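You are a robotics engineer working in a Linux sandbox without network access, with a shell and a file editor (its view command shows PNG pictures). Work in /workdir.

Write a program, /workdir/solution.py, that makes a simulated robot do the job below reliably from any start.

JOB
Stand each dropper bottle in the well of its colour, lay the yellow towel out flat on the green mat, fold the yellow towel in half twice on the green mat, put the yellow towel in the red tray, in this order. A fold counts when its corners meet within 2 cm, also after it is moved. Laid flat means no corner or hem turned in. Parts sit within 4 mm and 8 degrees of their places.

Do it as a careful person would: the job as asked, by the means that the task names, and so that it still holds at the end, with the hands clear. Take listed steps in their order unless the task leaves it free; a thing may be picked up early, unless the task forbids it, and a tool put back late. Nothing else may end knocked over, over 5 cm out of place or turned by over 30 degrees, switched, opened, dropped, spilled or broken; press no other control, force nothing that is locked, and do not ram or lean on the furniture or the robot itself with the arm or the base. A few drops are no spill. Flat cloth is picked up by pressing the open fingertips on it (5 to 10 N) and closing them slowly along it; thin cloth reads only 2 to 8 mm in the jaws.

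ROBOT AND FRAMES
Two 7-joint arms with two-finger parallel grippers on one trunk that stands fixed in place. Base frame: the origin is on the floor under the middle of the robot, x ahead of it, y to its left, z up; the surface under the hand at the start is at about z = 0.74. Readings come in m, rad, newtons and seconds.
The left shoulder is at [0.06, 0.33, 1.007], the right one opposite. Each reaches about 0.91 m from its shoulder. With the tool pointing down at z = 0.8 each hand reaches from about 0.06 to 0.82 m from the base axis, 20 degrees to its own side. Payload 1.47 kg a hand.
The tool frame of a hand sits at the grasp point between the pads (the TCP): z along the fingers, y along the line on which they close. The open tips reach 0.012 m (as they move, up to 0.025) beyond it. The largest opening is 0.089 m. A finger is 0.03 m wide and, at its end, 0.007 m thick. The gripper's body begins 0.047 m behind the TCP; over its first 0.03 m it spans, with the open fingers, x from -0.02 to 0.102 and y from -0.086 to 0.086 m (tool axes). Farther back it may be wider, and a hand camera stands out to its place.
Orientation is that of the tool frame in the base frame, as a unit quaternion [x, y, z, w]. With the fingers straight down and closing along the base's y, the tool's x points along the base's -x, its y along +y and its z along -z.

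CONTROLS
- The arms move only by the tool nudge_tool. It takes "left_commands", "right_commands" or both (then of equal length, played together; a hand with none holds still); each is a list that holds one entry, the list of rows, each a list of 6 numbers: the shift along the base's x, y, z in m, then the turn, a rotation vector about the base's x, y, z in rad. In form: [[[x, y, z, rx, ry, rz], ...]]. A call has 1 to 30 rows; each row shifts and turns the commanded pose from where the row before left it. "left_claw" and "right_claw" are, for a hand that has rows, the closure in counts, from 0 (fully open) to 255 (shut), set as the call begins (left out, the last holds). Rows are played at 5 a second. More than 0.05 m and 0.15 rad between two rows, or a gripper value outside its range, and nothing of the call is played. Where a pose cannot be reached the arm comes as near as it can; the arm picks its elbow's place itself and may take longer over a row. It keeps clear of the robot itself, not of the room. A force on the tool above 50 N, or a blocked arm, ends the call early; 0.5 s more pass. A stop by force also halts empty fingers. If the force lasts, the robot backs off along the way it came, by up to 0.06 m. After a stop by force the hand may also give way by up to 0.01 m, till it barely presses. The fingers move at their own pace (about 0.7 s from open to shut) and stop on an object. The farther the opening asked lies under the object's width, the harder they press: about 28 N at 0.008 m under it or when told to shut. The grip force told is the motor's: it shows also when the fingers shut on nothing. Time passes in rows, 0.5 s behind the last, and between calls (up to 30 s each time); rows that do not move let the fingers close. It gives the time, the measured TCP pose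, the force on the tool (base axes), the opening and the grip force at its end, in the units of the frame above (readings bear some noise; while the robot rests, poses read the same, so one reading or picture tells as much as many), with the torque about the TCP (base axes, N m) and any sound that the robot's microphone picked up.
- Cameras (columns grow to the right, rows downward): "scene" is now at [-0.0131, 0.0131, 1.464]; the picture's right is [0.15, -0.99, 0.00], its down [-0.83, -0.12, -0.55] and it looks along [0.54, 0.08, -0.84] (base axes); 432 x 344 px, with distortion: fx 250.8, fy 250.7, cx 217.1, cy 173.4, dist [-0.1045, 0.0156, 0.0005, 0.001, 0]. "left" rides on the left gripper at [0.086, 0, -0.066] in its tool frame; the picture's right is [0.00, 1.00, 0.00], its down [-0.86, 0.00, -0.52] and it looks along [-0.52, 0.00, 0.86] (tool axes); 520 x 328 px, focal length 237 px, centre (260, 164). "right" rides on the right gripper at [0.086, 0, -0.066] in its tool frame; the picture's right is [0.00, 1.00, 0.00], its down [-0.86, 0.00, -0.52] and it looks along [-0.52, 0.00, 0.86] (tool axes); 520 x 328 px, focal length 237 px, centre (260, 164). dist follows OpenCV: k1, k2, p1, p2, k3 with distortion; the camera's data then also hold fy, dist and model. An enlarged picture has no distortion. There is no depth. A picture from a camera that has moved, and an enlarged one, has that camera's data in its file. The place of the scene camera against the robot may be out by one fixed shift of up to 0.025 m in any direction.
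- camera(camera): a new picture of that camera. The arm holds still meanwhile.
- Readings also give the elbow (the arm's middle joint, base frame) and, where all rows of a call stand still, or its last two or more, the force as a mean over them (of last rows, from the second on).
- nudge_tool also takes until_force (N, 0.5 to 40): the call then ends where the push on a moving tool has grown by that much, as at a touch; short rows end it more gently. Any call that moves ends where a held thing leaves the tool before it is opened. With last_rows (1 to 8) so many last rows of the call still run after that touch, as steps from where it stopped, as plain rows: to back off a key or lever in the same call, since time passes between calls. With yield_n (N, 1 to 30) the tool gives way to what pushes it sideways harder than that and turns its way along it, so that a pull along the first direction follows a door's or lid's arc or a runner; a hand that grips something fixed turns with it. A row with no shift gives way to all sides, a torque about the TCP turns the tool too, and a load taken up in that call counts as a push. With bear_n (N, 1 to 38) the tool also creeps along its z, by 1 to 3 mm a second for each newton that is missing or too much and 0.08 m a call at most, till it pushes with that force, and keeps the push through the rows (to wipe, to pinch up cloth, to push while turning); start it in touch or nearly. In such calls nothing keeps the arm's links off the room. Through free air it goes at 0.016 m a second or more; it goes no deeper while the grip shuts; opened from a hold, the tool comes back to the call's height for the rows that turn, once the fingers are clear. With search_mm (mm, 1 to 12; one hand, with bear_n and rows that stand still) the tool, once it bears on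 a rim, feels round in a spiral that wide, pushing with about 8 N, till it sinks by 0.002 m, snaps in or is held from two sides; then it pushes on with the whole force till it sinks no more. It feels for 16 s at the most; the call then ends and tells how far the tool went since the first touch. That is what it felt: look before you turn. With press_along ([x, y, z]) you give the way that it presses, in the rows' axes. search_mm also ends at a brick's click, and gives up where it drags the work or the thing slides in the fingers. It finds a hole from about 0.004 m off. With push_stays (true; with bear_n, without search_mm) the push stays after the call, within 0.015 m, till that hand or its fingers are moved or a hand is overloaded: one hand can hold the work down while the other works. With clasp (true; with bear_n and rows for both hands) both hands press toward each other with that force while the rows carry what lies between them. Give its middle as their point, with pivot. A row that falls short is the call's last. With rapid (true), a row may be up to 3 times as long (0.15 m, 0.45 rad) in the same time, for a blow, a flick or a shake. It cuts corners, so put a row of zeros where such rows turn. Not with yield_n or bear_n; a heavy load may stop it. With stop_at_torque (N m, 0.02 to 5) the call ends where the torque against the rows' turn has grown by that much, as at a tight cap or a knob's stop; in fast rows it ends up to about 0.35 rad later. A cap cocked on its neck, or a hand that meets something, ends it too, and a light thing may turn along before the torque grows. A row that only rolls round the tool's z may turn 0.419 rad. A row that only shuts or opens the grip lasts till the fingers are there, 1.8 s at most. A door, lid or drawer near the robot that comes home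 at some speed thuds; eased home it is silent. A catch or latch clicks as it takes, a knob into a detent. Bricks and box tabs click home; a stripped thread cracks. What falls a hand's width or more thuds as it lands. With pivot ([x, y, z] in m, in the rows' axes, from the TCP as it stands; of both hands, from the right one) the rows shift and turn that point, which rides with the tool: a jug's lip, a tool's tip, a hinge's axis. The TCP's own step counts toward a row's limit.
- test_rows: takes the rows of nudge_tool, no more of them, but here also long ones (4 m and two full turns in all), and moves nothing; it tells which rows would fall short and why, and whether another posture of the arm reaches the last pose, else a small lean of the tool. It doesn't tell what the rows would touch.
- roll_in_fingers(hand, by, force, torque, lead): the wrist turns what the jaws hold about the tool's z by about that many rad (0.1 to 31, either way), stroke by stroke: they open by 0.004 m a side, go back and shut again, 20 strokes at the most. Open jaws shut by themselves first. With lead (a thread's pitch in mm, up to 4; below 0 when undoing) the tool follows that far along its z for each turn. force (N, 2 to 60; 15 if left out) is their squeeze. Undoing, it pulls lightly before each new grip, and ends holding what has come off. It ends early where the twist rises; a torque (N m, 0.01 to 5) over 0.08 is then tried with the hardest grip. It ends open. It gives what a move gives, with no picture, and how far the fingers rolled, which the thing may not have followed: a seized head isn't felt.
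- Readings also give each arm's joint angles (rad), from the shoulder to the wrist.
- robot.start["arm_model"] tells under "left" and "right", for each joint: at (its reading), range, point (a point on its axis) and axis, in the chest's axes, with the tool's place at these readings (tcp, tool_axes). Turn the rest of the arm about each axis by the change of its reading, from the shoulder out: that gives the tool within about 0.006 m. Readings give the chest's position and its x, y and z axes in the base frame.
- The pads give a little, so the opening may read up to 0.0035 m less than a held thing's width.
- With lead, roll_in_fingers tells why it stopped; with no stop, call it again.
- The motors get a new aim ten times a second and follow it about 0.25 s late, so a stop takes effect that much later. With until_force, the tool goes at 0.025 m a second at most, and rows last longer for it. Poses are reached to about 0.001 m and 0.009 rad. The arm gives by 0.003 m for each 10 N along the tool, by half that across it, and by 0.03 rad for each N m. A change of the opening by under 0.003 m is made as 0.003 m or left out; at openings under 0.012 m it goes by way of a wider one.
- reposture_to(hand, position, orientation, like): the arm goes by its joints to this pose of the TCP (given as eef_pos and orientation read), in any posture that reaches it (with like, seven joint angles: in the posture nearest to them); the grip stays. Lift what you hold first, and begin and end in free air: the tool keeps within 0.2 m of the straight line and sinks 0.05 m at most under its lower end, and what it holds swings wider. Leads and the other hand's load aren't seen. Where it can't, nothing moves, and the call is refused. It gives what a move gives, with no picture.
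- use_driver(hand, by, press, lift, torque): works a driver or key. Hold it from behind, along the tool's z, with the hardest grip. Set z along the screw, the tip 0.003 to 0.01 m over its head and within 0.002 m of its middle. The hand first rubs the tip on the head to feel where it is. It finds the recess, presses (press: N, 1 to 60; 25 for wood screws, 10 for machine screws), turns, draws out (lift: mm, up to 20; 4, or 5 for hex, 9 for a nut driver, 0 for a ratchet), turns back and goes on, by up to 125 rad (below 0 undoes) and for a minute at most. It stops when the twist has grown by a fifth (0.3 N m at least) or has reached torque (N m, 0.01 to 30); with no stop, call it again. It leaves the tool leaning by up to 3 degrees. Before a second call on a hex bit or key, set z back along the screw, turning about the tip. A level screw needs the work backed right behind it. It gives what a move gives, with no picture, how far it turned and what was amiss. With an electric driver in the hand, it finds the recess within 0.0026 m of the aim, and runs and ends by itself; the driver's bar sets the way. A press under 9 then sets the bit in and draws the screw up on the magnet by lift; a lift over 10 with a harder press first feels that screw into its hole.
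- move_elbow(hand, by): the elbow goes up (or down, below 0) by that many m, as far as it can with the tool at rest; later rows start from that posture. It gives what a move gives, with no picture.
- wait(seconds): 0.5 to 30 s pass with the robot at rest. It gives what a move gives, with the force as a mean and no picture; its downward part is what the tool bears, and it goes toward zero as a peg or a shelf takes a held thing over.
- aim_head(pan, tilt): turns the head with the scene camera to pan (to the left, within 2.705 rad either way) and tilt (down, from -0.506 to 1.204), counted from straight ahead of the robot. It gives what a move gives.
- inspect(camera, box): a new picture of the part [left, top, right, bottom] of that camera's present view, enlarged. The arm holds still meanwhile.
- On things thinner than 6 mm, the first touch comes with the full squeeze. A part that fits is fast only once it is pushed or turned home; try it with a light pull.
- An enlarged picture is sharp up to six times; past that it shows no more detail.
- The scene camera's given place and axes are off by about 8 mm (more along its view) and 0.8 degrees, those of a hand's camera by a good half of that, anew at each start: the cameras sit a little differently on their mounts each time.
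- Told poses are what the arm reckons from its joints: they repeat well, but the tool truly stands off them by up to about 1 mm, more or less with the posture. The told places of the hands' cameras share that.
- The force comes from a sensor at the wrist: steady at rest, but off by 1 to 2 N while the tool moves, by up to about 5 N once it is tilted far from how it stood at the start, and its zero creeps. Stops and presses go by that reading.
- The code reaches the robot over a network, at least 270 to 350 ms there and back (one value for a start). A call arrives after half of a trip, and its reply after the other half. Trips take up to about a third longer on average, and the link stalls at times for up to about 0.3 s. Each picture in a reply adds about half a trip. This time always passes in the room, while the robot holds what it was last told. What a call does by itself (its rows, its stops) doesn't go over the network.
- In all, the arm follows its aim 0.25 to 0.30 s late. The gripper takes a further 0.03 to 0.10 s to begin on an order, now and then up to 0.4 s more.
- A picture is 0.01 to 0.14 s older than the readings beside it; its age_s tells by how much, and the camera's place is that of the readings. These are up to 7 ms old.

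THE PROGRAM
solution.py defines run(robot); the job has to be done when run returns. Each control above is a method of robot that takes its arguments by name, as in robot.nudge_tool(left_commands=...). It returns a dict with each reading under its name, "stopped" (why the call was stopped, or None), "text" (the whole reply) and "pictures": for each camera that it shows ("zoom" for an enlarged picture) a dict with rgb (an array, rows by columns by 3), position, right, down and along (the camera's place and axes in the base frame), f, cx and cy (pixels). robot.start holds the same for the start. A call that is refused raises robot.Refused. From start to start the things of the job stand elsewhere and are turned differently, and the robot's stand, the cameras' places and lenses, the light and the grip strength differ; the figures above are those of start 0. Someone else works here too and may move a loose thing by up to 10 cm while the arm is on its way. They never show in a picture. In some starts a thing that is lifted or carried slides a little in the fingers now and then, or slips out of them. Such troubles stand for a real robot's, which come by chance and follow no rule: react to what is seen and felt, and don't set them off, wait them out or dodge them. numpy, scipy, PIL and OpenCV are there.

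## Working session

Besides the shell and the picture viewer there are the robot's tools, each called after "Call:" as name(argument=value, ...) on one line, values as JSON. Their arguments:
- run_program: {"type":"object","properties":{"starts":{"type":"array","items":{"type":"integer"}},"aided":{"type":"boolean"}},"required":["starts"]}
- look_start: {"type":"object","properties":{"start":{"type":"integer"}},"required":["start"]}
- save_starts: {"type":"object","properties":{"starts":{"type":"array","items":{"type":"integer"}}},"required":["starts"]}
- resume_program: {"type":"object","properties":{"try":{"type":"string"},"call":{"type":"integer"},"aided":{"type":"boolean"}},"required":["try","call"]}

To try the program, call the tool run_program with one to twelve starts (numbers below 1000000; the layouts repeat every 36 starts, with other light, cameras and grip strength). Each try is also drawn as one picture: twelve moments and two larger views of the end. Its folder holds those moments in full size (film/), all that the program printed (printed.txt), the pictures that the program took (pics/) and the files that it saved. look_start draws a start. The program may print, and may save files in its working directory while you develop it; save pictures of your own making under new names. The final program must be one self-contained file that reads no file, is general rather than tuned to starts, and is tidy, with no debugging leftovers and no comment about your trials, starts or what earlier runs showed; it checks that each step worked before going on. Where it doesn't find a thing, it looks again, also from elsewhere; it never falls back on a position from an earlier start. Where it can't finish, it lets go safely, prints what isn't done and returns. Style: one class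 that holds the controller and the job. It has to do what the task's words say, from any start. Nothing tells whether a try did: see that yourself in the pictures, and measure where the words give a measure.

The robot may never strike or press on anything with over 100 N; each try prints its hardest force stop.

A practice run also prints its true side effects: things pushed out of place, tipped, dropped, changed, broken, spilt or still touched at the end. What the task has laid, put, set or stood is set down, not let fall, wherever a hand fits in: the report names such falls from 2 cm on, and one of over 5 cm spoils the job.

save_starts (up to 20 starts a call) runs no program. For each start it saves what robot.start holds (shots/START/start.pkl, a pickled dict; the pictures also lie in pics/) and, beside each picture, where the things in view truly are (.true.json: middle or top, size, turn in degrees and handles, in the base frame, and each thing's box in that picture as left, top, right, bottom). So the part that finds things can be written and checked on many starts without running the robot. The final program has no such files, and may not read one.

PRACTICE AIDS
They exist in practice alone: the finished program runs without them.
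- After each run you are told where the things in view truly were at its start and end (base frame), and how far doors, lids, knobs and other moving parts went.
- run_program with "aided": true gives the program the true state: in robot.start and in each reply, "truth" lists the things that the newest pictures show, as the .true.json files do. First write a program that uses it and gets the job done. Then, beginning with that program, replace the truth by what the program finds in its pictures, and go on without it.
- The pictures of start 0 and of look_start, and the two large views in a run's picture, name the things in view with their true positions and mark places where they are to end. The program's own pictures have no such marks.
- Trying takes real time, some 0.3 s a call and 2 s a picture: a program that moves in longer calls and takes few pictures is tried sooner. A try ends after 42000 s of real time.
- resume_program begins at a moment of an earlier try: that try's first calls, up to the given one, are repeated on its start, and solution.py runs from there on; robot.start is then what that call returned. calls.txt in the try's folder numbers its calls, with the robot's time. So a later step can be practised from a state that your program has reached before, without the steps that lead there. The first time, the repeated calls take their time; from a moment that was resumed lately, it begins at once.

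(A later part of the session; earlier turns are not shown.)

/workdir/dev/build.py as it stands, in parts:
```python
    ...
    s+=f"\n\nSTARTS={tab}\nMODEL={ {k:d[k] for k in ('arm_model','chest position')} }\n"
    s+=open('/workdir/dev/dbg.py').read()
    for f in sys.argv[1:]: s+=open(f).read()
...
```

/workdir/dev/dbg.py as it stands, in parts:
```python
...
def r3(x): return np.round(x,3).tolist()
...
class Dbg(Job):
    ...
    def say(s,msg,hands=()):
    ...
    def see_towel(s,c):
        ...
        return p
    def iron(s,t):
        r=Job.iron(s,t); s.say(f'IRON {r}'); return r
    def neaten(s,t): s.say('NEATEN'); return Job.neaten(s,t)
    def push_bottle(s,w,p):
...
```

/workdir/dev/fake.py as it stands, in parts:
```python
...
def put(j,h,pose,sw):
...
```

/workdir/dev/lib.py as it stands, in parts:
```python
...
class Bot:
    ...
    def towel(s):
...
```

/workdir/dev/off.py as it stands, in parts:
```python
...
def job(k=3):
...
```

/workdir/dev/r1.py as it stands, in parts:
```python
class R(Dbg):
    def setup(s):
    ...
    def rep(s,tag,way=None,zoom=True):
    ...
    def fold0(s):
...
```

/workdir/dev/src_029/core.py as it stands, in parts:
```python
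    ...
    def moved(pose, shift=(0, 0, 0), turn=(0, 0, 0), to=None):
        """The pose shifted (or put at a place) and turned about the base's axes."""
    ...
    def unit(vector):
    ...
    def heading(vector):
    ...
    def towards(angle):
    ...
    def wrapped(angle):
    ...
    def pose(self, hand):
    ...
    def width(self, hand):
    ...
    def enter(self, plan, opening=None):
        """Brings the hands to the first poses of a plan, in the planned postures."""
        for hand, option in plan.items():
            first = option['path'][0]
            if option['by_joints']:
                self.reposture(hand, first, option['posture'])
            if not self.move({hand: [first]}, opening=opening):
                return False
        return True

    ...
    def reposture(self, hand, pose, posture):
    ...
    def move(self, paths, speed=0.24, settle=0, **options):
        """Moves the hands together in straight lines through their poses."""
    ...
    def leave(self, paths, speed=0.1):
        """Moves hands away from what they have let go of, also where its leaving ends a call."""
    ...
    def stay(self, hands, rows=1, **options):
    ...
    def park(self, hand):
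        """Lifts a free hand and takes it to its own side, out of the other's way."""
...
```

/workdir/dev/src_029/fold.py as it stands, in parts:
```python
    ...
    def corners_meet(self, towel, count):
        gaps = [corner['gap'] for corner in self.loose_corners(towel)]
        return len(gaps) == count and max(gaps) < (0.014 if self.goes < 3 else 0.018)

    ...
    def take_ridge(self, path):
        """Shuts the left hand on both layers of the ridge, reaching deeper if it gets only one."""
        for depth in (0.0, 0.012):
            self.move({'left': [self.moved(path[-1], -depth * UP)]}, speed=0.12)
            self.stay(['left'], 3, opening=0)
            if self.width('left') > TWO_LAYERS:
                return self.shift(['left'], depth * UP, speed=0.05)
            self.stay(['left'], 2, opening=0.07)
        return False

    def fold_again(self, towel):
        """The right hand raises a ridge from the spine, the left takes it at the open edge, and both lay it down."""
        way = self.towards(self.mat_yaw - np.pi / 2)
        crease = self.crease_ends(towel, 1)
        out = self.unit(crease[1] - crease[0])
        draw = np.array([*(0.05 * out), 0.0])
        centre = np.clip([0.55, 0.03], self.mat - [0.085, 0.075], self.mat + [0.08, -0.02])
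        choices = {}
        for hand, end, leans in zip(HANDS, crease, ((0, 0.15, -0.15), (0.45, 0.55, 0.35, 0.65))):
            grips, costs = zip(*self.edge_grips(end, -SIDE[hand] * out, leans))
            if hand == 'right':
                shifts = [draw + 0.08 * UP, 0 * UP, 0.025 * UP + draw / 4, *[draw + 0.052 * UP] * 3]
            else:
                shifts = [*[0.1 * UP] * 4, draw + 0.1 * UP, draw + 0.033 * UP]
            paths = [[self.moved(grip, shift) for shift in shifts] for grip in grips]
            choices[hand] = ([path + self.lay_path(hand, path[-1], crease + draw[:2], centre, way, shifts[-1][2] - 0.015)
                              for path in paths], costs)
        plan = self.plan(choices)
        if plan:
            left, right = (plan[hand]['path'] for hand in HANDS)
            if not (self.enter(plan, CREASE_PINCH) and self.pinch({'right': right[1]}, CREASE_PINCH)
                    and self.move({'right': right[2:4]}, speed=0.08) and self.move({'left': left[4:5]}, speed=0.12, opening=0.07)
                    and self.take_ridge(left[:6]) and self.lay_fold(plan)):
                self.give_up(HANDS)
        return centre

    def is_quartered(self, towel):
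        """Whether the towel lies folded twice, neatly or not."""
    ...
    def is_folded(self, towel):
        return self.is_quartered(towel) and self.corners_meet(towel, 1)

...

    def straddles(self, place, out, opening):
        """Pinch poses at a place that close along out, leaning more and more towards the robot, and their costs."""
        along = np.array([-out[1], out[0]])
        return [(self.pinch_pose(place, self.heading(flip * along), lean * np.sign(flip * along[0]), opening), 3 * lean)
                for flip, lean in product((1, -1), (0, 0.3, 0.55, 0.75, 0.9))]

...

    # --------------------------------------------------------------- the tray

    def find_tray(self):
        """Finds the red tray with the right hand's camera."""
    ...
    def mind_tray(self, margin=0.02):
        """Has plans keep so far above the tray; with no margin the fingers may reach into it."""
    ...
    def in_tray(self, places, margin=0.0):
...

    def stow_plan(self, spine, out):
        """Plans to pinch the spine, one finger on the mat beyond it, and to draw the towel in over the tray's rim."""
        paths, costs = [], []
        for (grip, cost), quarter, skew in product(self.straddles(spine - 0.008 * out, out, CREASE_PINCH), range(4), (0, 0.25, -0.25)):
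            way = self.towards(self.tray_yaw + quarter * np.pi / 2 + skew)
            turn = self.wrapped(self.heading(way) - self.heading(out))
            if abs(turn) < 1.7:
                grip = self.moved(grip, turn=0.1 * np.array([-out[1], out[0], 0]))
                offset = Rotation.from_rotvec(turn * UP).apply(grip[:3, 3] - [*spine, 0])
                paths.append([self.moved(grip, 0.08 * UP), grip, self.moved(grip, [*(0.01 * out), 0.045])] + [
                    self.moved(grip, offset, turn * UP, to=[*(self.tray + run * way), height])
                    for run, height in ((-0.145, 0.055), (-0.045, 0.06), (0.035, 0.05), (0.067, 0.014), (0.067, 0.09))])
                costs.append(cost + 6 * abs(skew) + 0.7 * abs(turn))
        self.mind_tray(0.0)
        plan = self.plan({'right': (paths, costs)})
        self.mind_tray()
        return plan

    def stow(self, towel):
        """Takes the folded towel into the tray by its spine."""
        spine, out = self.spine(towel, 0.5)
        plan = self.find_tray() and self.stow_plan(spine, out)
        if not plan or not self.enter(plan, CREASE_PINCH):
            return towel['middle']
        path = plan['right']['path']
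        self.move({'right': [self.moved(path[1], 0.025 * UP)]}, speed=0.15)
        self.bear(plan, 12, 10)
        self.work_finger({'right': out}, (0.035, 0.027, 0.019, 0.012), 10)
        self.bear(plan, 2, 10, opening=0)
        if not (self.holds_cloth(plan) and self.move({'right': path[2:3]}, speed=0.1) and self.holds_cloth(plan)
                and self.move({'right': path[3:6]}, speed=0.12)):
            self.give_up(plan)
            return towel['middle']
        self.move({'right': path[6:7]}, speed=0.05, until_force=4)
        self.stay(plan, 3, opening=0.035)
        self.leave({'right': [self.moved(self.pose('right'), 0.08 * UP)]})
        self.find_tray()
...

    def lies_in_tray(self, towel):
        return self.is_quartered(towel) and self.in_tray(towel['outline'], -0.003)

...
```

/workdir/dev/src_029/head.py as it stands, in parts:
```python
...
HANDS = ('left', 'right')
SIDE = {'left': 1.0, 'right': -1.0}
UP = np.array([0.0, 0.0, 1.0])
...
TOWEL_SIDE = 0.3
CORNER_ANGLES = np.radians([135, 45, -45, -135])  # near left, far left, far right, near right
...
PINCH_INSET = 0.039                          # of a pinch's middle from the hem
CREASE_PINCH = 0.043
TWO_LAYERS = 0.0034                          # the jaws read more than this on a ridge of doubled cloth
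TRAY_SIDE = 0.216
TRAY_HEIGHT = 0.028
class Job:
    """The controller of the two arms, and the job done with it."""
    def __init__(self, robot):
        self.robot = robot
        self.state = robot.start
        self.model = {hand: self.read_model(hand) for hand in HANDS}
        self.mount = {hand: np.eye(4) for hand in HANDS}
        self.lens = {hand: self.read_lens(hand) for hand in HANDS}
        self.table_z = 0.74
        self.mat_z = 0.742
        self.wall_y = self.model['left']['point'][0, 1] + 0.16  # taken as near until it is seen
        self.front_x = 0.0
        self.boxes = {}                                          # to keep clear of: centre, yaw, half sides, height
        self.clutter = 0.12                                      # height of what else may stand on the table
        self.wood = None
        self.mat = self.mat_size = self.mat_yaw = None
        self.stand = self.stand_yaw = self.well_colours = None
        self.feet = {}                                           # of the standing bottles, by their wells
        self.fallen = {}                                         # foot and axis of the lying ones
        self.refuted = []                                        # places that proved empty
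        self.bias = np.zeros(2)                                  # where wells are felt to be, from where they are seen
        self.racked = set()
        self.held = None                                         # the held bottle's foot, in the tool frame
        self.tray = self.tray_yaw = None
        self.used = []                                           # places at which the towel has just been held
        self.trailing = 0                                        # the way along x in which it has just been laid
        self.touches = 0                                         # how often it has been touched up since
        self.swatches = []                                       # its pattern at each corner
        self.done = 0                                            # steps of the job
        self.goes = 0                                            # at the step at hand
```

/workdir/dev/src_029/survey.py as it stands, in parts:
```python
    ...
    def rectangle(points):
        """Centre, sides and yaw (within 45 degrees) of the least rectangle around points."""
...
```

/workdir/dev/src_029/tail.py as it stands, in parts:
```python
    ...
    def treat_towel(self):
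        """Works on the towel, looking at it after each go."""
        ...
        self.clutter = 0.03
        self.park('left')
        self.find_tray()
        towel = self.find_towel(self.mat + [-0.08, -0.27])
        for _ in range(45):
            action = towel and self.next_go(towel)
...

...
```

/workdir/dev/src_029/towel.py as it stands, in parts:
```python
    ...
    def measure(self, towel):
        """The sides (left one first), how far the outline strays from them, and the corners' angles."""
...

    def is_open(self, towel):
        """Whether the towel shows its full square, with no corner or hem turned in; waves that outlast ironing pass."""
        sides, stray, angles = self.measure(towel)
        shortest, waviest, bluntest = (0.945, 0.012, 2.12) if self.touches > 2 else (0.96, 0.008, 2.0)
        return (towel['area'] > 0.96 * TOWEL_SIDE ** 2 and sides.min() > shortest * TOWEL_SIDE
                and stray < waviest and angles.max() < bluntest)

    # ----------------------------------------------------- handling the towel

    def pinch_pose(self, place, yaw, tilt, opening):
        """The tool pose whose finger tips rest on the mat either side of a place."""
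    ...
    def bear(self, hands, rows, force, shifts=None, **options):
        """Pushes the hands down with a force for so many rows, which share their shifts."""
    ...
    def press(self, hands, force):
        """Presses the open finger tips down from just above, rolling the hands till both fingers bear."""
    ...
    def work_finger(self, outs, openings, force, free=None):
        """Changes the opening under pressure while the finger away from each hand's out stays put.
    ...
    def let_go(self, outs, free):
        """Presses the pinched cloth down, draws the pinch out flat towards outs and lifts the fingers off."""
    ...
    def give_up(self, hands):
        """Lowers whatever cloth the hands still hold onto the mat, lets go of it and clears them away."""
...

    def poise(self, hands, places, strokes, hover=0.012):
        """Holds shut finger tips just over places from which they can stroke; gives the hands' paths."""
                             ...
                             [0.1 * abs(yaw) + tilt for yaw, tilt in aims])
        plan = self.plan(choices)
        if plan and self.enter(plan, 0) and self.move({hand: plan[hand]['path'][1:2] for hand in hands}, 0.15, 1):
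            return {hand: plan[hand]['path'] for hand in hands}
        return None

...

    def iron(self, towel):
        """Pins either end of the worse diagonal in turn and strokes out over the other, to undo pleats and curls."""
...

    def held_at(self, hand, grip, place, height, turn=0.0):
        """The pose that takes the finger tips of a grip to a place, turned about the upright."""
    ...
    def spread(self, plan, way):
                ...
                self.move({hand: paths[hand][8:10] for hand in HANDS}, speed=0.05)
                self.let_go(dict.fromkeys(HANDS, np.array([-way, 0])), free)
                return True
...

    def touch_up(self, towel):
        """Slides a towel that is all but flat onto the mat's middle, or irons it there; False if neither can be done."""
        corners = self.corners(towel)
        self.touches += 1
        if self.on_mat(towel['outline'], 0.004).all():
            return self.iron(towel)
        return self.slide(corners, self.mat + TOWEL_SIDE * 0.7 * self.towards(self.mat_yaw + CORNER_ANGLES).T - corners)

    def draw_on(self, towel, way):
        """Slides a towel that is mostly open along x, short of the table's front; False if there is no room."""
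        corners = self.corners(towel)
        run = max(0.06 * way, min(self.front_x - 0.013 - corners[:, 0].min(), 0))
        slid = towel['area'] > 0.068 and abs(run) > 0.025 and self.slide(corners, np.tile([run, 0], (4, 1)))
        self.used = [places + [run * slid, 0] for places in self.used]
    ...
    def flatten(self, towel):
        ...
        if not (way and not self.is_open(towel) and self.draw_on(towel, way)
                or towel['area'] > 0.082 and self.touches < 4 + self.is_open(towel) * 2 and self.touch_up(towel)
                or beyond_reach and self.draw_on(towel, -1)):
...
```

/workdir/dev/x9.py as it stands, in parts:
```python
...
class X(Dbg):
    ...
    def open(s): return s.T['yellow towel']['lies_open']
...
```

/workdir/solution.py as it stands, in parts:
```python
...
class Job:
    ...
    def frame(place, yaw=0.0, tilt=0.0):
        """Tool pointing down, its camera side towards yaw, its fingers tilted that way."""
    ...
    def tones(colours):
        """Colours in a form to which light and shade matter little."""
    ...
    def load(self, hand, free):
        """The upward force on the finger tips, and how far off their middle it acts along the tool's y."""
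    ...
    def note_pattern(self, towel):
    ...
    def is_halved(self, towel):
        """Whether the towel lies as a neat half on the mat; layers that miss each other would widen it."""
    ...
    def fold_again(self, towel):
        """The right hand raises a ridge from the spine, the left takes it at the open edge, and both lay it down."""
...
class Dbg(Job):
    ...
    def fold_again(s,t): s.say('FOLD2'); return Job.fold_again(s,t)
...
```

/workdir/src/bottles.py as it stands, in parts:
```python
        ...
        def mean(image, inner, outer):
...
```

```bash
cd /workdir; cp -r src src_before_edits; python3 - <<'EOF'
import re
def sub(f,a,b,cnt=1):
    s=open(f).read(); assert s.count(a)>=1,(f,a); assert cnt!=1 or s.count(a)==1,(f,a,s.count(a)); open(f,'w').write(s.replace(a,b))
def cut(f,start,end,new=''):
    s=open(f).read(); i=s.index(start); j=s.index(end,i); open(f,'w').write(s[:i]+new+s[j:])
sub('src/core.py',"""            if option['by_joints']:
                self.reposture(hand, first, option['posture'])
""","""            if option['by_joints']:
                if opening is not None and opening < self.width(hand) - 0.01:
                    self.stay([hand], opening=opening)
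                self.reposture(hand, first, option['posture'])
""")
T='src/towel.py'
cut(T,"    def iron(self","    def held_at(")
cut(T,"    def poise(self","    def held_at(",'''    def slide_plan(self, places, strokes):
        """Plans to set each hand's shut finger tips on its place and to draw them along its stroke."""
        aims, choices = list(product(np.radians(np.arange(-90, 91, 30)), (0, 0.3, 0.55, 0.8))), {}
        for hand, place, stroke in zip(HANDS, places, strokes):
            poses = [self.pinch_pose(place, yaw, tilt, 0) for yaw, tilt in aims]
            choices[hand] = ([[self.moved(pose, [*(share * stroke), height])
                               for share, height in ((0, 0.07), (0, 0.012), (1, 0), (1, 0.07))] for pose in poses],
                             [0.1 * abs(yaw) + tilt for yaw, tilt in aims])
        return self.plan(choices)

    def slide(self, corners, shifts):
        """Draws the towel along by its two leading corners, which pulls out pleats and unrolls its rear hem."""
        inwards = self.unit(corners.mean(0) - corners)
        leading = sorted(np.argsort(inwards @ shifts.mean(0))[:2], key=lambda k: -corners[k, 1])
        for pair in (leading, leading[::-1]):
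            strokes = shifts[pair] + 0.003 * self.unit(corners[pair] - corners[pair].mean(0))
            plan = self.slide_plan(corners[pair] + 0.04 * inwards[pair], strokes)
            if plan and self.enter(plan, 0) and self.move({hand: plan[hand]['path'][1:2] for hand in HANDS}, 0.15, 1):
                self.bear(HANDS, 7, 6)
                self.bear(HANDS, int(np.linalg.norm(strokes, axis=1).max() / 0.008) + 1, 6, dict(zip(HANDS, strokes)))
                self.leave({hand: [self.moved(self.pose(hand), 0.04 * UP)] for hand in HANDS}, 0.15)
                return True
        return False

''')
sub(T,"self.let_go(dict.fromkeys(HANDS, np.array([-way, 0])), free)","self.let_go({hand: np.array([-way, 0.2 * SIDE[hand]]) for hand in HANDS}, free)")
cut(T,"    def is_open(self","    # ----------------------------------------------------- handling",'''    def is_open(self, towel):
        """Whether the towel shows its full square, with no corner or hem turned in."""
        sides, stray, angles = self.measure(towel)
        return (towel['area'] > 0.955 * TOWEL_SIDE ** 2 and sides.min() > 0.943 * TOWEL_SIDE and stray < 0.0105
                and angles.max() < (2.2 if self.touches > 1 else 2.1))

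''')
cut(T,"    def touch_up(self","    def draw_on(",'''    def touch_up(self, towel):
        """Slides a towel that is all but flat away from its worst corner, and an open one onto the mat's middle."""
        corners, run = self.corners(towel), 0.0
        if not self.is_open(towel):
            middle = self.rectangle(towel['outline'])[0]
            way = np.sign(middle[0] - corners[cdist([middle], corners).argmin(), 0])
            offset = middle[0] - self.mat[0]
            run = np.clip(offset + 0.05 * (way if way * offset < 0.03 else -way), -0.06, 0.06)
        self.touches += 1
        square = 0.7 * TOWEL_SIDE * self.towards(self.mat_yaw + CORNER_ANGLES).T
        return self.slide(corners, self.mat + [run, 0] + square - corners)

''')
sub(T,"self.touches < 4 + self.is_open(towel) * 2 and","self.touches < (5 if self.is_open(towel) else 2) and")
F='src/fold.py'
sub(F,"if self.width('left') > TWO_LAYERS:","if TWO_LAYERS < self.width('left') < 2 * TWO_LAYERS:")
sub(F,'"""Shuts the left hand on both layers of the ridge, reaching deeper if it gets only one."""','"""Shuts the left hand on both layers of the ridge, reaching deeper if it gets only one or they jam."""')
sub(F,"self.mat - [0.085, 0.075]","self.mat - [0.085, 0.06]")
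sub(F,"""        plan = self.plan(choices)
        if plan:
            left, right""","""        plan, self.neatened = self.plan(choices), False
        if plan:
            left, right""")
sub(F,"return self.is_quartered(towel) and self.corners_meet(towel, 1)","return self.neatened and self.is_quartered(towel) and self.corners_meet(towel, 1)")
cut(F,"    def straddles(self","    # --------------------------------------------------------------- the tray",'''    def spine_grips(self, spine, out):
        """Pinch poses with a finger on the spine and one on the mat beyond, more and more leaning, and their costs."""
        along = np.array([-out[1], out[0], 0])
        return [(self.moved(self.pinch_pose(spine + 0.002 * out, self.heading(flip * along),
                                            lean * np.sign(flip * along[0]), SPINE_PINCH), turn=0.12 * along), 3 * lean)
                for flip, lean in product((1, -1), (0, 0.3, 0.55, 0.75, 0.9))]

    def take_spine(self, plan, out):
        """Sweeps the spine against the finger that pins it and lifts it; True if all its layers come along."""
        path = plan['right']['path']
        if not (self.enter(plan, SPINE_PINCH) and self.move({'right': [self.moved(path[1], 0.022 * UP)]}, 0.15, 2)):
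            return False
        self.press(plan, 10)
        self.work_finger({'right': out}, (0.02, 0.012), 10)
        self.bear(plan, 2, 10, opening=0)
        return self.move({'right': path[2:3]}, speed=0.08) and self.width('right') > 0.9 * TWO_LAYERS

    def release_spine(self):
        self.stay(['right'], 2, opening=SPINE_PINCH)
        self.leave({'right': [self.moved(self.pose('right'), 0.07 * UP)]})

    def neaten(self, towel):
        """Draws the folded towel a little way by its spine, which evens out its layers."""
        spine, out = self.spine(towel, 0.35)
        grips, costs = zip(*self.spine_grips(spine, out))
        plan = self.plan({'right': ([[self.moved(grip, [*(run * out), height]) for run, height
                                      in ((0, 0.08), (0, 0), (0.01, 0.025), (0.03, 0.014))] for grip in grips], costs)})
        self.neatened = True
        if plan:
            if self.take_spine(plan, out):
                self.move({'right': plan['right']['path'][3:]}, speed=0.08)
            self.release_spine()
        return towel['middle']

''')
cut(F,"    def stow_plan(self","    def lies_in_tray(",'''    def stow_plan(self, spine, out):
        """Plans to pinch the spine and to draw the towel in over the tray's rim."""
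        paths, costs = [], []
        for (grip, cost), quarter, skew in product(self.spine_grips(spine, out), range(4), (0, 0.25, -0.25)):
            way = self.towards(self.tray_yaw + quarter * np.pi / 2 + skew)
            turn = self.wrapped(self.heading(way) - self.heading(out))
            if abs(turn) < 1.7:
                offset = Rotation.from_rotvec(turn * UP).apply(grip[:3, 3] - [*spine, 0])
                paths.append([self.moved(grip, 0.08 * UP), grip, self.moved(grip, [*(0.012 * out), 0.035])] + [
                    self.moved(grip, offset, turn * UP, to=[*(self.tray + run * way), height])
                    for run, height in ((-0.145, 0.055), (-0.045, 0.06), (0.03, 0.05), (0.06, 0.014), (0.06, 0.09))])
                costs.append(cost + 6 * abs(skew) + 0.7 * abs(turn))
        self.mind_tray(0.0)
        plan = self.plan({'right': (paths, costs)})
        self.mind_tray()
        return plan

    def stow(self, towel):
        """Takes the folded towel into the tray by its spine."""
        spine, out = self.spine(towel, 0.5)
        plan = self.find_tray() and self.stow_plan(spine, out)
        if not plan:
            return towel['middle']
        path = plan['right']['path']
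        if not self.take_spine(plan, out):
            self.release_spine()
            return towel['middle']
        if not self.move({'right': path[3:6]}, speed=0.12):
            self.give_up(plan)
            return towel['middle']
        self.move({'right': path[6:7]}, speed=0.05, until_force=4)
        self.release_spine()
        self.find_tray()
        return self.tray

''')
sub('src/head.py',"CREASE_PINCH = 0.043\n","CREASE_PINCH = 0.043\nSPINE_PINCH = 0.028\n")
sub('src/core.py' if "self.swatches = []" in open('src/core.py').read() else 'src/head.py',"        self.swatches = []                                       # its pattern at each corner\n","        self.swatches = []                                       # its pattern at each corner\n        self.neatened = False                                    # since its second fold\n")
sub('src/tail.py',"range(45)","range(70)")
EOF
cat src/tail.py | head -24; grep -n "lies_in_tray\|is_stowed\|mind_tray" src/*.py; sed -n 1,60p dev/t11.py; cat src/vision.py
```

```text
    # ---------------------------------------------------------------- the job

    def next_go(self, towel):
        """Counts a step that the towel shows done, and gives the action that suits it; None once all are done.

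        A towel that suits none of a step's actions, or has had enough goes at it, is spread anew.
        """
        goals = {1: self.lies_flat, 2: self.is_halved, 3: self.is_folded, 4: self.is_stowed}
        actions = {2: [(self.lies_flat, self.fold_once)],
                   3: [(self.is_halved, self.fold_again), (self.is_quartered, self.neaten)],
                   4: [(self.lies_in_tray, self.neaten), (self.is_quartered, self.stow)]}
        if goals[self.done](towel):
            self.done, self.goes = self.done + 1, 0
        if self.done == len(STEPS):
            return None
        for suits, action in actions.get(self.done, []):
            if self.goes < 4 and suits(towel):
                self.goes += 1
                return action
        if self.done > 1:
            self.done, self.used = 1, []
        return self.flatten

src/fold.py:203:                    self.mind_tray()
src/fold.py:207:    def mind_tray(self, margin=0.02):
src/fold.py:227:        self.mind_tray(0.0)
src/fold.py:229:        self.mind_tray()
src/fold.py:250:    def lies_in_tray(self, towel):
src/fold.py:253:    def is_stowed(self, towel):
src/fold.py:254:        return self.lies_in_tray(towel) and self.corners_meet(towel, 1)
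src/tail.py:9:        goals = {1: self.lies_flat, 2: self.is_halved, 3: self.is_folded, 4: self.is_stowed}
src/tail.py:12:                   4: [(self.lies_in_tray, self.neaten), (self.is_quartered, self.stow)]}
src/towel.py:347:            self.mind_tray(-0.012)
src/towel.py:350:        self.mind_tray()
"offline plan check of carry variants"
from fake import *
src=open('/workdir/solution.py').read(); m=types.ModuleType('x'); exec(compile(src,'x','exec'),m.__dict__)
class Stop(Exception): pass
for k in (1,4,18,24):
    D=load(f'028_start{k}','towel'); r=job(k).robot; j=m.X(r); j.i=0; j.log=lambda x:None; j.state=dict(j.state)
    j.keep=lambda *a,**k:None; j.find_tray=lambda:True
    for h,p,sw in (('left',[0.33,0.3,1.08],0.7),('right',[0.33,-0.4,1.08],0.0)): put(j,h,j.frame(p),sw)
    def enter(plan,o=None): print('   plan',{h:round(v['cost'],1) for h,v in plan.items()},end=''); return False
    j.enter=enter; j.give_up=lambda h:None; j.clutter=.03; last=None
    for d in D:
        j.mat,j.mat_size,j.mat_yaw,j.mat_z,j.wall_y=d['geo']; j.mount=d['mount']; t=d['towel']; t['picture']['tones']=j.tones(t['picture']['rgb']); t.setdefault('height',j.mat_z+0.002)
        j.tray,j.tray_yaw=d['tray']; j.mind_tray(); C=np.array(d['truth']['yellow towel']['own_corners'])
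        if last is not None and np.abs(C-last).max()<0.001: continue
        last=C
        if t['area']>0.084: j.note_pattern(t); continue
        if not j.swatches: continue
        if j.is_halved(t):
            for j.lay in (0,1,2): print(k,'fold2',j.lay,end=''); j.fold_again(t); print()
        if j.is_quartered(t):
            if not j.in_tray(t['middle']):
                for c in 'ABV':
                    for real in (0,1): print(k,c,real,end=''); j.carry(t,c+'p',real)
                print()
            print(k,'neaten',j.lies_in_tray(t),end=''); m.Job.neaten(j,t); print(' brush',end=''); j.brush(t); print()

    # ----------------------------------------------------------------- vision

    def shoot(self, camera, box=None):
        """A new picture, with its camera's told frame (right, down, along, place)."""
        if box is None:
            picture = self.call('camera', camera=camera)['pictures'][camera]
        else:
            picture = self.call('inspect', camera=camera, box=[int(v) for v in box])['pictures']['zoom']
        told = np.eye(4)
        told[:3, :3] = Rotation.from_matrix(
            np.column_stack([picture[key] for key in ('right', 'down', 'along')])).as_matrix()
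        told[:3, 3] = picture['position']
        return dict(picture, told=told, camera=camera, tones=self.tones(picture['rgb']))

    def eye(self, picture):
        """Where the picture's camera truly stood."""
        return picture['told'] @ self.mount.get(picture['camera'], np.eye(4))

    def project(self, picture, points):
        eye = self.eye(picture)
        local = (np.asarray(points) - eye[:3, 3]) @ eye[:3, :3]
        flat = local[..., :2] / np.maximum(local[..., 2:], 1e-3)
        if 'dist' in picture:
            radius = np.minimum((flat ** 2).sum(-1, keepdims=True), 3.0)
            flat = flat * (1 + picture['dist'][0] * radius + picture['dist'][1] * radius ** 2)
        return flat * picture['f'] + [picture['cx'] - 0.5, picture['cy'] - 0.5]

    def cast(self, picture, pixels, height):
        """Where the rays through pixels of an undistorted picture meet a level plane."""
        eye = self.eye(picture)
        flat = (np.asarray(pixels, float) - [picture['cx'] - 0.5, picture['cy'] - 0.5]) / picture['f']
        rays = np.concatenate([flat, np.ones(flat.shape[:-1] + (1,))], -1) @ eye[:3, :3].T
        return eye[:3, 3] + rays * (height - eye[2, 3]) / rays[..., 2:]

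    def sample(self, picture, points, layer='rgb'):
        """The picture's colours or tones at points in space; NaN where it does not show them."""
        image = np.asarray(picture[layer], np.float32)
        pixels = self.project(picture, points).astype(np.float32)
        grid = pixels.reshape(-1, pixels.shape[-2], 2)
        values = cv2.remap(image, grid[..., 0], grid[..., 1], cv2.INTER_LINEAR,
                           borderMode=cv2.BORDER_CONSTANT, borderValue=(np.nan,) * 4)
        return values.reshape(pixels.shape[:-1] + image.shape[2:])

    @staticmethod
    def tones(colours):
        """Colours in a form to which light and shade matter little."""
        logs = np.log(np.maximum(np.float32(colours), 0) + 8)
        return logs - 0.65 * logs.mean(-1, keepdims=True)

    def in_sight(self, picture, points):
        """Which points a hand camera's plain picture shows clear of its rim and the open fingers."""
        u, v = np.moveaxis(self.project(picture, points) - [picture['cx'], picture['cy']], -1, 0)
        return ((np.abs(u) < picture['cx'] - 4) & (np.abs(v) < picture['cy'] - 4)
                & ((v < 0.18 * picture['f']) | (np.abs(u) < 0.3 * picture['f'])))

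    @staticmethod
    def grid(centre, half, cell, height):
        """Points of a level raster: rows run along x, columns along y."""
        half = np.broadcast_to(half, 2)
        x, y = (centre[k] + np.arange(-half[k], half[k], cell) for k in (0, 1))
        return np.stack([*np.meshgrid(x, y, indexing='ij'), np.full((len(x), len(y)), height)], -1)

    def vantage(self, target, distance, yaw, tilt):
        """The tool pose whose camera has the target in the clear part of its view."""
        pose = self.frame(target, yaw, tilt)
        sight = np.array([-np.sin(SIGHT), 0, np.cos(SIGHT)])
        return self.moved(pose, -pose[:3, :3] @ (CAMERA_AT + distance * sight))

    def look_at(self, hand, target, distance, yaws=(0.0,), tilts=(SIGHT,)):
        """Aims a hand's camera, preferring the yaws and tilts named first."""
        choices = list(product(enumerate(yaws), enumerate(tilts)))
        poses = [self.vantage(target, distance, yaw, tilt) for (_, yaw), (_, tilt) in choices]
        return self.travel(hand, poses, [0.4 * (i + j) for (i, _), (j, _) in choices], opening=JAW_SPAN)

    def enlarge(self, hand, points):
        """An enlarged picture of the part of a hand camera's view that holds the points."""
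        lens = self.lens[hand]
        told = self.pose(hand) @ lens['told']
        pixels = self.project(dict(lens, told=told), points).reshape(-1, 2)
        size = np.array(lens['rgb'].shape[1::-1])
        half = size * np.clip((np.ptp(pixels, axis=0) / size).max() / 2, 1 / 12, 1 / 2)
        middle = np.clip((pixels.min(0) + pixels.max(0)) / 2, half, size - half)
        return self.shoot(hand, [*(middle - half), *(middle + half)])

    def read_lens(self, hand):
        """A hand camera's data, with its told frame in the tool's."""
        picture = self.shoot(hand)
        return dict(picture, told=np.linalg.inv(self.pose(hand)) @ picture['told'])
```

```bash
cd /workdir; python3 - <<'EOF'
def sub(f,a,b,cnt=1):
    s=open(f).read(); assert s.count(a)==1,(f,a,s.count(a)); open(f,'w').write(s.replace(a,b))
def cut(f,start,end,new=''):
    s=open(f).read(); i=s.index(start); j=s.index(end,i) if end else len(s); open(f,'w').write(s[:i]+new+s[j:])
F='src/fold.py'
cut(F,"    def lies_in_tray(",None,'''    def awaits_tray(self, towel):
        return self.is_quartered(towel) and not self.in_tray(towel['middle'])

    def is_stowed(self, towel):
        return self.is_quartered(towel) and self.in_tray(towel['outline'], -0.003) and self.corners_meet(towel, 1)
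''')
sub(F,"(0.014 if self.goes < 3 else 0.018)","(0.014 if self.done < 4 and self.goes < 3 else 0.018)")
sub('src/tail.py',"4: [(self.lies_in_tray, self.neaten), (self.is_quartered, self.stow)]}","4: [(self.awaits_tray, self.stow)]}")
D='dev/dbg.py'
cut(D,"    def iron(s,t)","    def neaten(s,t)","""    def take_spine(s,p,o):
        r=Job.take_spine(s,p,o); s.say(f"  spine {r} lean {np.arcsin(abs(p['right']['path'][1][2,0])):.2f}",['right']); return r
""")
EOF
cat > dev/e.py <<'EOF'
class X(R):
    def go(s):
        s.setup(); s.fold0(); t=s.see_towel(np.array([.55,0.0])); s.rep('fold',zoom=False)
        s.park('right'); s.neaten(t); t=s.see_towel(t['middle']); s.rep('neat',zoom=False); print(s.n)
        s.park('right'); c=s.stow(t); t=s.see_towel(c); s.rep('tray'); print(s.is_quartered(t),s.in_tray(t['outline'],-0.003),r3(t['middle']-s.tray))
EOF
python3 dev/build.py dev/g.py dev/r1.py dev/e.py
```

```text
(no output)
```

Call:
resume_program(try="028_start1", call=179, aided=true)

```text
start 1: the program ran to its end; ended at 506 s after 55 calls; force stops 0; side effects: none; picture: runs/036_start1/film.png
truly, at the start (base frame, m): red dropper bottle middle [0.519, 0.328, 0.778], turned -107.0 degrees; orange dropper bottle middle [0.546, 0.418, 0.778], turned -169.0 degrees; yellow dropper bottle middle [0.623, 0.335, 0.778], turned -80.0 degrees; green dropper bottle middle [0.442, 0.255, 0.778], turned 98.0 degrees; teal dropper bottle middle [0.433, 0.43, 0.778], turned 172.0 degrees; blue dropper bottle middle [0.733, 0.437, 0.778], turned -58.0 degrees; purple dropper bottle middle [0.613, 0.261, 0.778], turned -118.0 degrees; pink dropper bottle middle [0.402, 0.333, 0.778], turned -119.0 degrees; brown dropper bottle middle [0.547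, 0.265, 0.778], turned -115.0 degrees; black dropper bottle middle [0.455, 0.337, 0.778], turned -101.0 degrees; white dropper bottle middle [0.496, 0.246, 0.778], turned 82.0 degrees; yellow towel middle [0.51, -0.241, 0.759], its own corners [[0.429, -0.307, 0.741], [0.498, -0.282, 0.741], [0.526, -0.274, 0.786], [0.436, -0.213, 0.749]], 21% lying open; green mat top [0.61, 0.025, 0.742], turned -90.0 degrees; red tray top [0.794, -0.308, 0.744], turned -61.0 degrees
truly, at the end (base frame, m): red dropper bottle middle [0.519, 0.328, 0.778], turned -107.0 degrees; orange dropper bottle middle [0.546, 0.418, 0.778], turned -169.0 degrees; yellow dropper bottle middle [0.623, 0.335, 0.778], turned -80.0 degrees; green dropper bottle middle [0.442, 0.255, 0.778], turned 98.0 degrees; teal dropper bottle middle [0.433, 0.43, 0.778], turned 172.0 degrees; blue dropper bottle middle [0.733, 0.437, 0.778], turned -58.0 degrees; purple dropper bottle middle [0.613, 0.261, 0.778], turned -118.0 degrees; pink dropper bottle middle [0.402, 0.333, 0.778], turned -119.0 degrees; brown dropper bottle middle [0.547, 0.265, 0.778], turned -115.0 degrees; black dropper bottle middle [0.455, 0.337, 0.778], turned -101.0 degrees; white dropper bottle middle [0.496, 0.246, 0.778], turned 82.0 degrees; yellow towel middle [0.79, -0.306, 0.748], its own corners [[0.807, -0.207, 0.75], [0.808, -0.209, 0.751], [0.807, -0.211, 0.745], [0.801, -0.208, 0.747]], 27% lying open; green mat top [0.61, 0.025, 0.742], turned -90.0 degrees; red tray top [0.794, -0.308, 0.744], turned -61.0 degrees; red tray middle [0.794, -0.308, 0.754], turned -61.0 degrees
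fold t258 gap 12 short[7,0,0,11] across[6,4,-3,1] z[6,6,3,1] top 0.757 at[619,67] w0.0883
neat t620 gap 12 short[7,1,-1,9] across[5,3,-3,0] z[6,6,3,1] top 0.756 at[621,21] w0.0888
29
tray t1232 gap 8 short[2,-1,1,4] across[4,3,-3,3] z[9,8,5,3] top 0.758 at[804,-208] w0.0888
True True [-0.008, -0.004]
```

```bash
cd /workdir; cat runs/036_start1/log.txt | cut -c1-220 | tail -22; cat > dev/t11.py <<'EOF'
"offline plan check"
from fake import *
src=open('/workdir/solution.py').read(); m=types.ModuleType('x'); exec(compile(src,'x','exec'),m.__dict__)
import glob
for k in sorted(int(p.split('start')[-1]) for p in glob.glob('/workdir/runs/028_start*')):
    D=load(f'028_start{k}','towel'); r=job(k).robot; j=m.X(r); j.i=0; j.log=lambda x:None; j.state=dict(j.state)
    j.keep=lambda *a,**k:None; j.find_tray=lambda:True
    for h,p,sw in (('left',[0.33,0.3,1.08],0.7),('right',[0.33,-0.4,1.08],0.0)): put(j,h,j.frame(p),sw)
    def enter(plan,o=None): print(' plan',{h[0]:round(v['cost'],1) for h,v in plan.items()},end=''); return False
    j.enter=enter; j.give_up=lambda h:None; j.release_spine=lambda:None; j.clutter=.03; last=None; seen=set(); print(k,np.round(D[0]['geo'][0],3),end=' ')
    for d in D:
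        j.mat,j.mat_size,j.mat_yaw,j.mat_z,j.wall_y=d['geo']; j.mount=d['mount']; t=d['towel']; t['picture']['tones']=j.tones(t['picture']['rgb']); t.setdefault('height',j.mat_z+0.002)
        j.boxes['stand']=(np.array([*(j.mat+[.12,.275]),.74]),0.,m.STAND_HALF,m.STAND_HEIGHT)
        j.tray,j.tray_yaw=d['tray']; j.mind_tray()
        if t['area']>0.084:
            j.note_pattern(t)
            if 't' not in seen and not j.is_open(t): seen.add('t'); print('touch',end=''); j.touch_up(t); print(end=' ')
            continue
        if not j.swatches: continue
        if 'h' not in seen and j.is_halved(t): seen.add('h'); print('fold2',end=''); j.fold_again(t); print(end=' ')
        if 'q' not in seen and j.awaits_tray(t): seen.add('q'); print('neaten',end=''); j.neaten(t); print(' stow',end=''); j.stow(t); print(end=' ')
    print()
EOF
cd dev; timeout 550 python3 t11.py; cd ..; python3 dev/build.py; python3 -m pyflakes solution.py 2>&1 | head; awk 'length>130' solution.py | wc -l;  awk 'length>120' solution.py | wc -l; nproc
```

```text
[12 t=426 r=256] seen area 0.0232 at [-0.061, -0.032] [144, 152, 149, 148] stray 6.5 blunt 2.09 est [0] | open 0.26 top 0.757 gaps [7, 8, 8, 12, 12, 12]
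[14 t=431 r=265] NEATEN
[22 t=451 r=500]   spine True lean 0.00 | r [0.568, -0.099, 0.783] F[1.0, 0.4, 0.2] w0.0039
[28 t=458 r=616] seen area 0.0232 at [-0.061, -0.077] [144, 151, 147, 149] stray 7.2 blunt 2.11 est [0] | open 0.27 top 0.756 gaps [6, 7, 7, 10, 11, 12]
[30 t=463 r=639] STOW
[32 t=466 r=659] tray True [0.797, -0.305] [0.794, -0.308, 0.744]
[32 t=466 r=659]   lean 0.55 way -60
[43 t=487 r=967]   spine True lean 0.55 | r [0.544, -0.144, 0.801] F[0.9, -0.1, 0.2] w0.0032
[49 t=501 r=1210] tray True [0.797, -0.306] [0.794, -0.308, 0.744]
[52 t=503 r=1222] seen area 0.0227 at [0.179, -0.335] [145, 148, 144, 150] stray 4.9 blunt 1.94 est [0] | open 0.27 top 0.758 gaps [2, 6, 6, 7, 7, 8]
0 [0.459 0.075] touch plan {'r': np.float64(0.2), 'l': np.float64(0.7)} 
python3.13: No module named pyflakes
6
32
2Traceback (most recent call last):
  File "/workdir/dev/t11.py", line 20, in <module>
    if 'h' not in seen and j.is_halved(t): seen.add('h'); print('fold2',end=''); j.fold_again(t); print(end=' ')
                           ~~~~~~~~~~~^^^
  File "x", line 1744, in is_halved
  File "x", line 1685, in corners_meet
  File "x", line 2107, in loose_corners
KeyError: 'yellow towel'
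```

```bash
cd /workdir; sed -i "s/> 0.9 \* TWO_LAYERS/> 0.8 * TWO_LAYERS/" src/fold.py; printf 'class X(Dbg):\n    LIMIT=17000\n' > dev/full.py; python3 dev/build.py dev/full.py; cd dev; sed -i 's/round(v\[.cost.\],1)/round(float(v["cost"]),1)/' t11.py; timeout 550 python3 t11.py
```

```text
0 [0.459 0.075] touch plan {'r': 0.2, 'l': 0.7} fold2 plan {'r': 0.7, 'l': 0.9} neaten plan {'r': 0.1} stow plan {'r': 0.7} 
1 [0.61  0.025] fold2 plan {'r': 0.7, 'l': 1.0} neaten plan {'r': 0.1} stow plan {'r': 2.3} 
3 [0.51  0.026] touch plan {'r': 0.2, 'l': 0.2} 
4 [0.66  0.125] touch plan {'r': 1.0, 'l': 0.9} fold2 plan {'r': 0.6, 'l': 1.1} neaten plan {'r': 0.1} stow plan {'r': 2.0} 
Traceback (most recent call last):
  File "/workdir/dev/t11.py", line 10, in <module>
    j.enter=enter; j.give_up=lambda h:None; j.release_spine=lambda:None; j.clutter=.03; last=None; seen=set(); print(k,np.round(D[0]['geo'][0],3),end=' ')
                                                                                                                                ~^^^
IndexError: list index out of range
```

```bash
cd /workdir/dev; sed -i "s/; r=job(k).robot; j=m.X(r); j.i=0/\n    if not D: continue\n    r=job(k).robot; j=m.X(r); j.i=0/" t11.py; timeout 550 python3 t11.py | tail -n +5; cd ..; cat src/survey.py | head -130
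```

```text
13 [0.661 0.075] 
17 [0.659 0.023] touch plan {'r': 0.7, 'l': 0.9} fold2 plan {'r': 0.7, 'l': 1.0} neaten plan {'r': 0.1} stow plan {'r': 1.9} 
18 [0.711 0.024] touch plan {'r': 1.3, 'l': 1.9} fold2 plan {'r': 1.9, 'l': 2.1} neaten plan {'r': 0.1} stow plan {'r': 3.2} 
22 [0.61  0.075] touch plan {'r': 0.4, 'l': 0.6} fold2 plan {'r': 0.9, 'l': 0.9} neaten plan {'r': 0.1} stow plan {'r': 2.2} 
24 [0.51  0.125] touch plan {'r': 0.1, 'l': 0.7} fold2 plan {'r': 0.6, 'l': 1.0} neaten plan {'r': 0.1} stow plan {'r': 2.0} 

    # ----------------------------------------------------------------- survey

    @staticmethod
    def ratio(colours, a, b):
        """How much one colour channel outweighs another, from -1 to 1."""
        return (colours[..., a] - colours[..., b]) / (colours[..., a] + colours[..., b] + 6)

    @staticmethod
    def largest(mask):
        """The largest patch of a mask, its holes filled."""
        labels, count = ndimage.label(mask)
        if not count:
            return mask
        return ndimage.binary_fill_holes(labels == 1 + np.argmax(np.bincount(labels.ravel())[1:]))

    @staticmethod
    def rectangle(points):
        """Centre, sides and yaw (within 45 degrees) of the least rectangle around points."""
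        centre, sides, angle = cv2.minAreaRect(np.float32(points[:, :2] * 1000))
        quarters = round(angle / 90)
        sides = sides[::-1] if quarters % 2 else sides
        return np.array(centre) / 1000, np.array(sides) / 1000, np.radians(angle - 90 * quarters)

    def spot_mat(self, picture):
        """Finds the mat roughly."""
        points = self.grid([0.6, 0.1], [0.55, 0.7], 0.004, self.mat_z)
        colours = self.sample(picture, points)
        green = (self.ratio(colours, GREEN, RED) > 0.12) & (self.ratio(colours, GREEN, BLUE) > -0.02)
        green = self.largest(ndimage.binary_opening(ndimage.binary_closing(green), iterations=3))
        if green.sum() * 0.004 ** 2 < 0.04:
            return False
        self.mat, self.mat_size, self.mat_yaw = self.rectangle(points[green])
        return True

    def mat_edges(self, picture, reach):
        """Pixels on the mat's four edges, and for each the number of its edge."""
        found, sides = [], []
        across = np.arange(-reach - 0.006, reach + 0.006, 0.0005)
        for side in range(4):
            out = self.towards(self.mat_yaw + side * np.pi / 2)
            along = np.linspace(-0.47, 0.47, 30)[:, None] * self.mat_size[1 - side % 2] * [-out[1], out[0]]
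            places = (self.mat + along)[:, None] + (self.mat_size[side % 2] / 2 + across)[:, None] * out
            points = np.concatenate([places, np.full(places.shape[:2] + (1,), self.mat_z)], -1)
            for line, colours in zip(points, self.sample(picture, points)):
                green = np.nan_to_num(self.ratio(colours, GREEN, RED))
                k = 12 + np.argmax(np.convolve(green, np.repeat([-1, 1], 12), 'valid')[:-1])
                inner, outer = colours[k - 12:k - 6].mean(0), colours[k + 6:k + 12].mean(0)
                if (self.ratio(inner, GREEN, RED) > 0.1 and outer[RED] > 1.5 * inner[RED]
                        and -0.25 < self.ratio(outer, GREEN, RED) < -0.02):
                    share = (outer[RED] - colours[k - 6:k + 6, RED]) / (outer[RED] - inner[RED])
                    offset = np.clip(share, 0, 1).sum() - 6.5
                    found.append(self.project(picture, line[k] + offset * (line[1] - line[0])))
                    sides.append(side)
        return np.reshape(found, (-1, 2)), np.array(sides, int)

    def calibrate(self, pictures):
        """Fits the mat and how the hand cameras truly sit to the mat's edges in all pictures."""
        def adopt(values):
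            self.mat, self.mat_size, self.mat_yaw, self.mat_z = values[:2], values[2:4], values[4], values[5]
            for hand, error in zip(HANDS, values[6:].reshape(2, 6)):
                self.mount[hand] = self.moved(np.eye(4), error[:3], error[3:])

        def misfit(values):
            adopt(values)
            errors = [values[6:] / np.tile(np.repeat([0.005, 0.008], 3), 2), (values[:6] - guess) / 0.05]
            for picture, (pixels, sides) in zip(pictures, edges):
                points = self.cast(picture, pixels, self.mat_z)
                out = self.towards(self.mat_yaw + sides * np.pi / 2).T
                errors.append((((points[:, :2] - self.mat) * out).sum(1) - self.mat_size[sides % 2] / 2) / 0.002)
            return np.concatenate(errors)

        guess = np.r_[self.mat, self.mat_size, self.mat_yaw, self.mat_z]
        values = np.r_[guess, np.zeros(12)]
        for reach in (0.06, 0.02, 0.004):
            edges = [self.mat_edges(picture, reach) for picture in pictures]
            fit = least_squares(misfit, values, loss='soft_l1', f_scale=0.5, x_scale=0.01)
            values = fit.x
            adopt(values)
        self.table_z = self.mat_z - 0.002
        return np.median(np.abs(fit.fun[18:])) * 0.002 if len(fit.fun) > 60 else np.inf

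    def table_edge(self, pictures, way):
        """How far from the mat's middle the table ends in a direction; None if no end shows."""
        runs = np.arange(self.mat_size.max() / 2 + 0.004, 0.62, 0.002)
        places = self.mat + runs[:, None, None] * way + np.linspace(-0.15, 0.15, 31)[:, None] * [-way[1], way[0]]
        points = np.concatenate([places, np.full(places.shape[:2] + (1,), self.table_z)], -1)
        wood = np.hstack([np.where(self.in_sight(picture, points), self.ratio(self.sample(picture, points), RED, BLUE), np.nan)
                          for picture in pictures])
        wood = np.ma.median(np.ma.masked_invalid(wood), 1).filled(np.nan)
        drop = np.nan_to_num(np.convolve(wood, np.repeat([-1, 1], 6) / 6, 'valid'))
        return runs[drop.argmax() + 6] if drop.max() > 0.08 else None

    def survey(self):
        """Finds the mat, the wall and the table's front, and calibrates both hand cameras on the way."""
        self.unfold_arms()
        for pan, tilt in ((None, None), (0.1, 0.95), (-0.4, 0.9), (0.5, 0.9)):
            if pan is not None:
                self.call('aim_head', pan=pan, tilt=tilt)
            if self.spot_mat(self.shoot('scene')):
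                break
        else:
            return False
        pictures = []
        for hand in ('right', 'left'):
            for (x, y), distance, yaws, tilts in (
                    ((0, 0.12), 0.42, (0,), (SIGHT, 0.55, 0.8)),
                    ((0.08, -0.1), 0.33, (-1.4, -1.0, -0.6), (SIGHT, 0.6)),
                    ((0.08, 0.0), 0.3, (0,), (0.9, 0.7, 0.5)),
                    ((-0.08, 0.0), 0.3, (1.4, 1.0, 0.6), (SIGHT, 0.6)),
                    ((0.1, 0.18), 0.28, (0, -0.3), (SIGHT, 0.55, 0.8))):
                target = [*(self.mat + [x, y * SIDE[hand]]), self.mat_z]
                if self.look_at(hand, target, distance, np.multiply(yaws, SIDE[hand]), tilts):
                    pictures.append(self.shoot(hand))
            if hand == 'right':
                self.park(hand)
        if self.calibrate(pictures) > 0.0015:
            return False
        left, front = (self.table_edge(pictures, np.array(way)) for way in ((0, 1), (-1, 0)))
        if left:
            self.wall_y = self.mat[1] + left + 0.017
        self.front_x = self.mat[0] - (front or self.mat_size[0] / 2)
        return True
```

```bash
cd /workdir; printf 'class X(Dbg):\n    LIMIT=12500\n' > dev/full.py; python3 dev/build.py dev/full.py
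```

```text
(no output)
```

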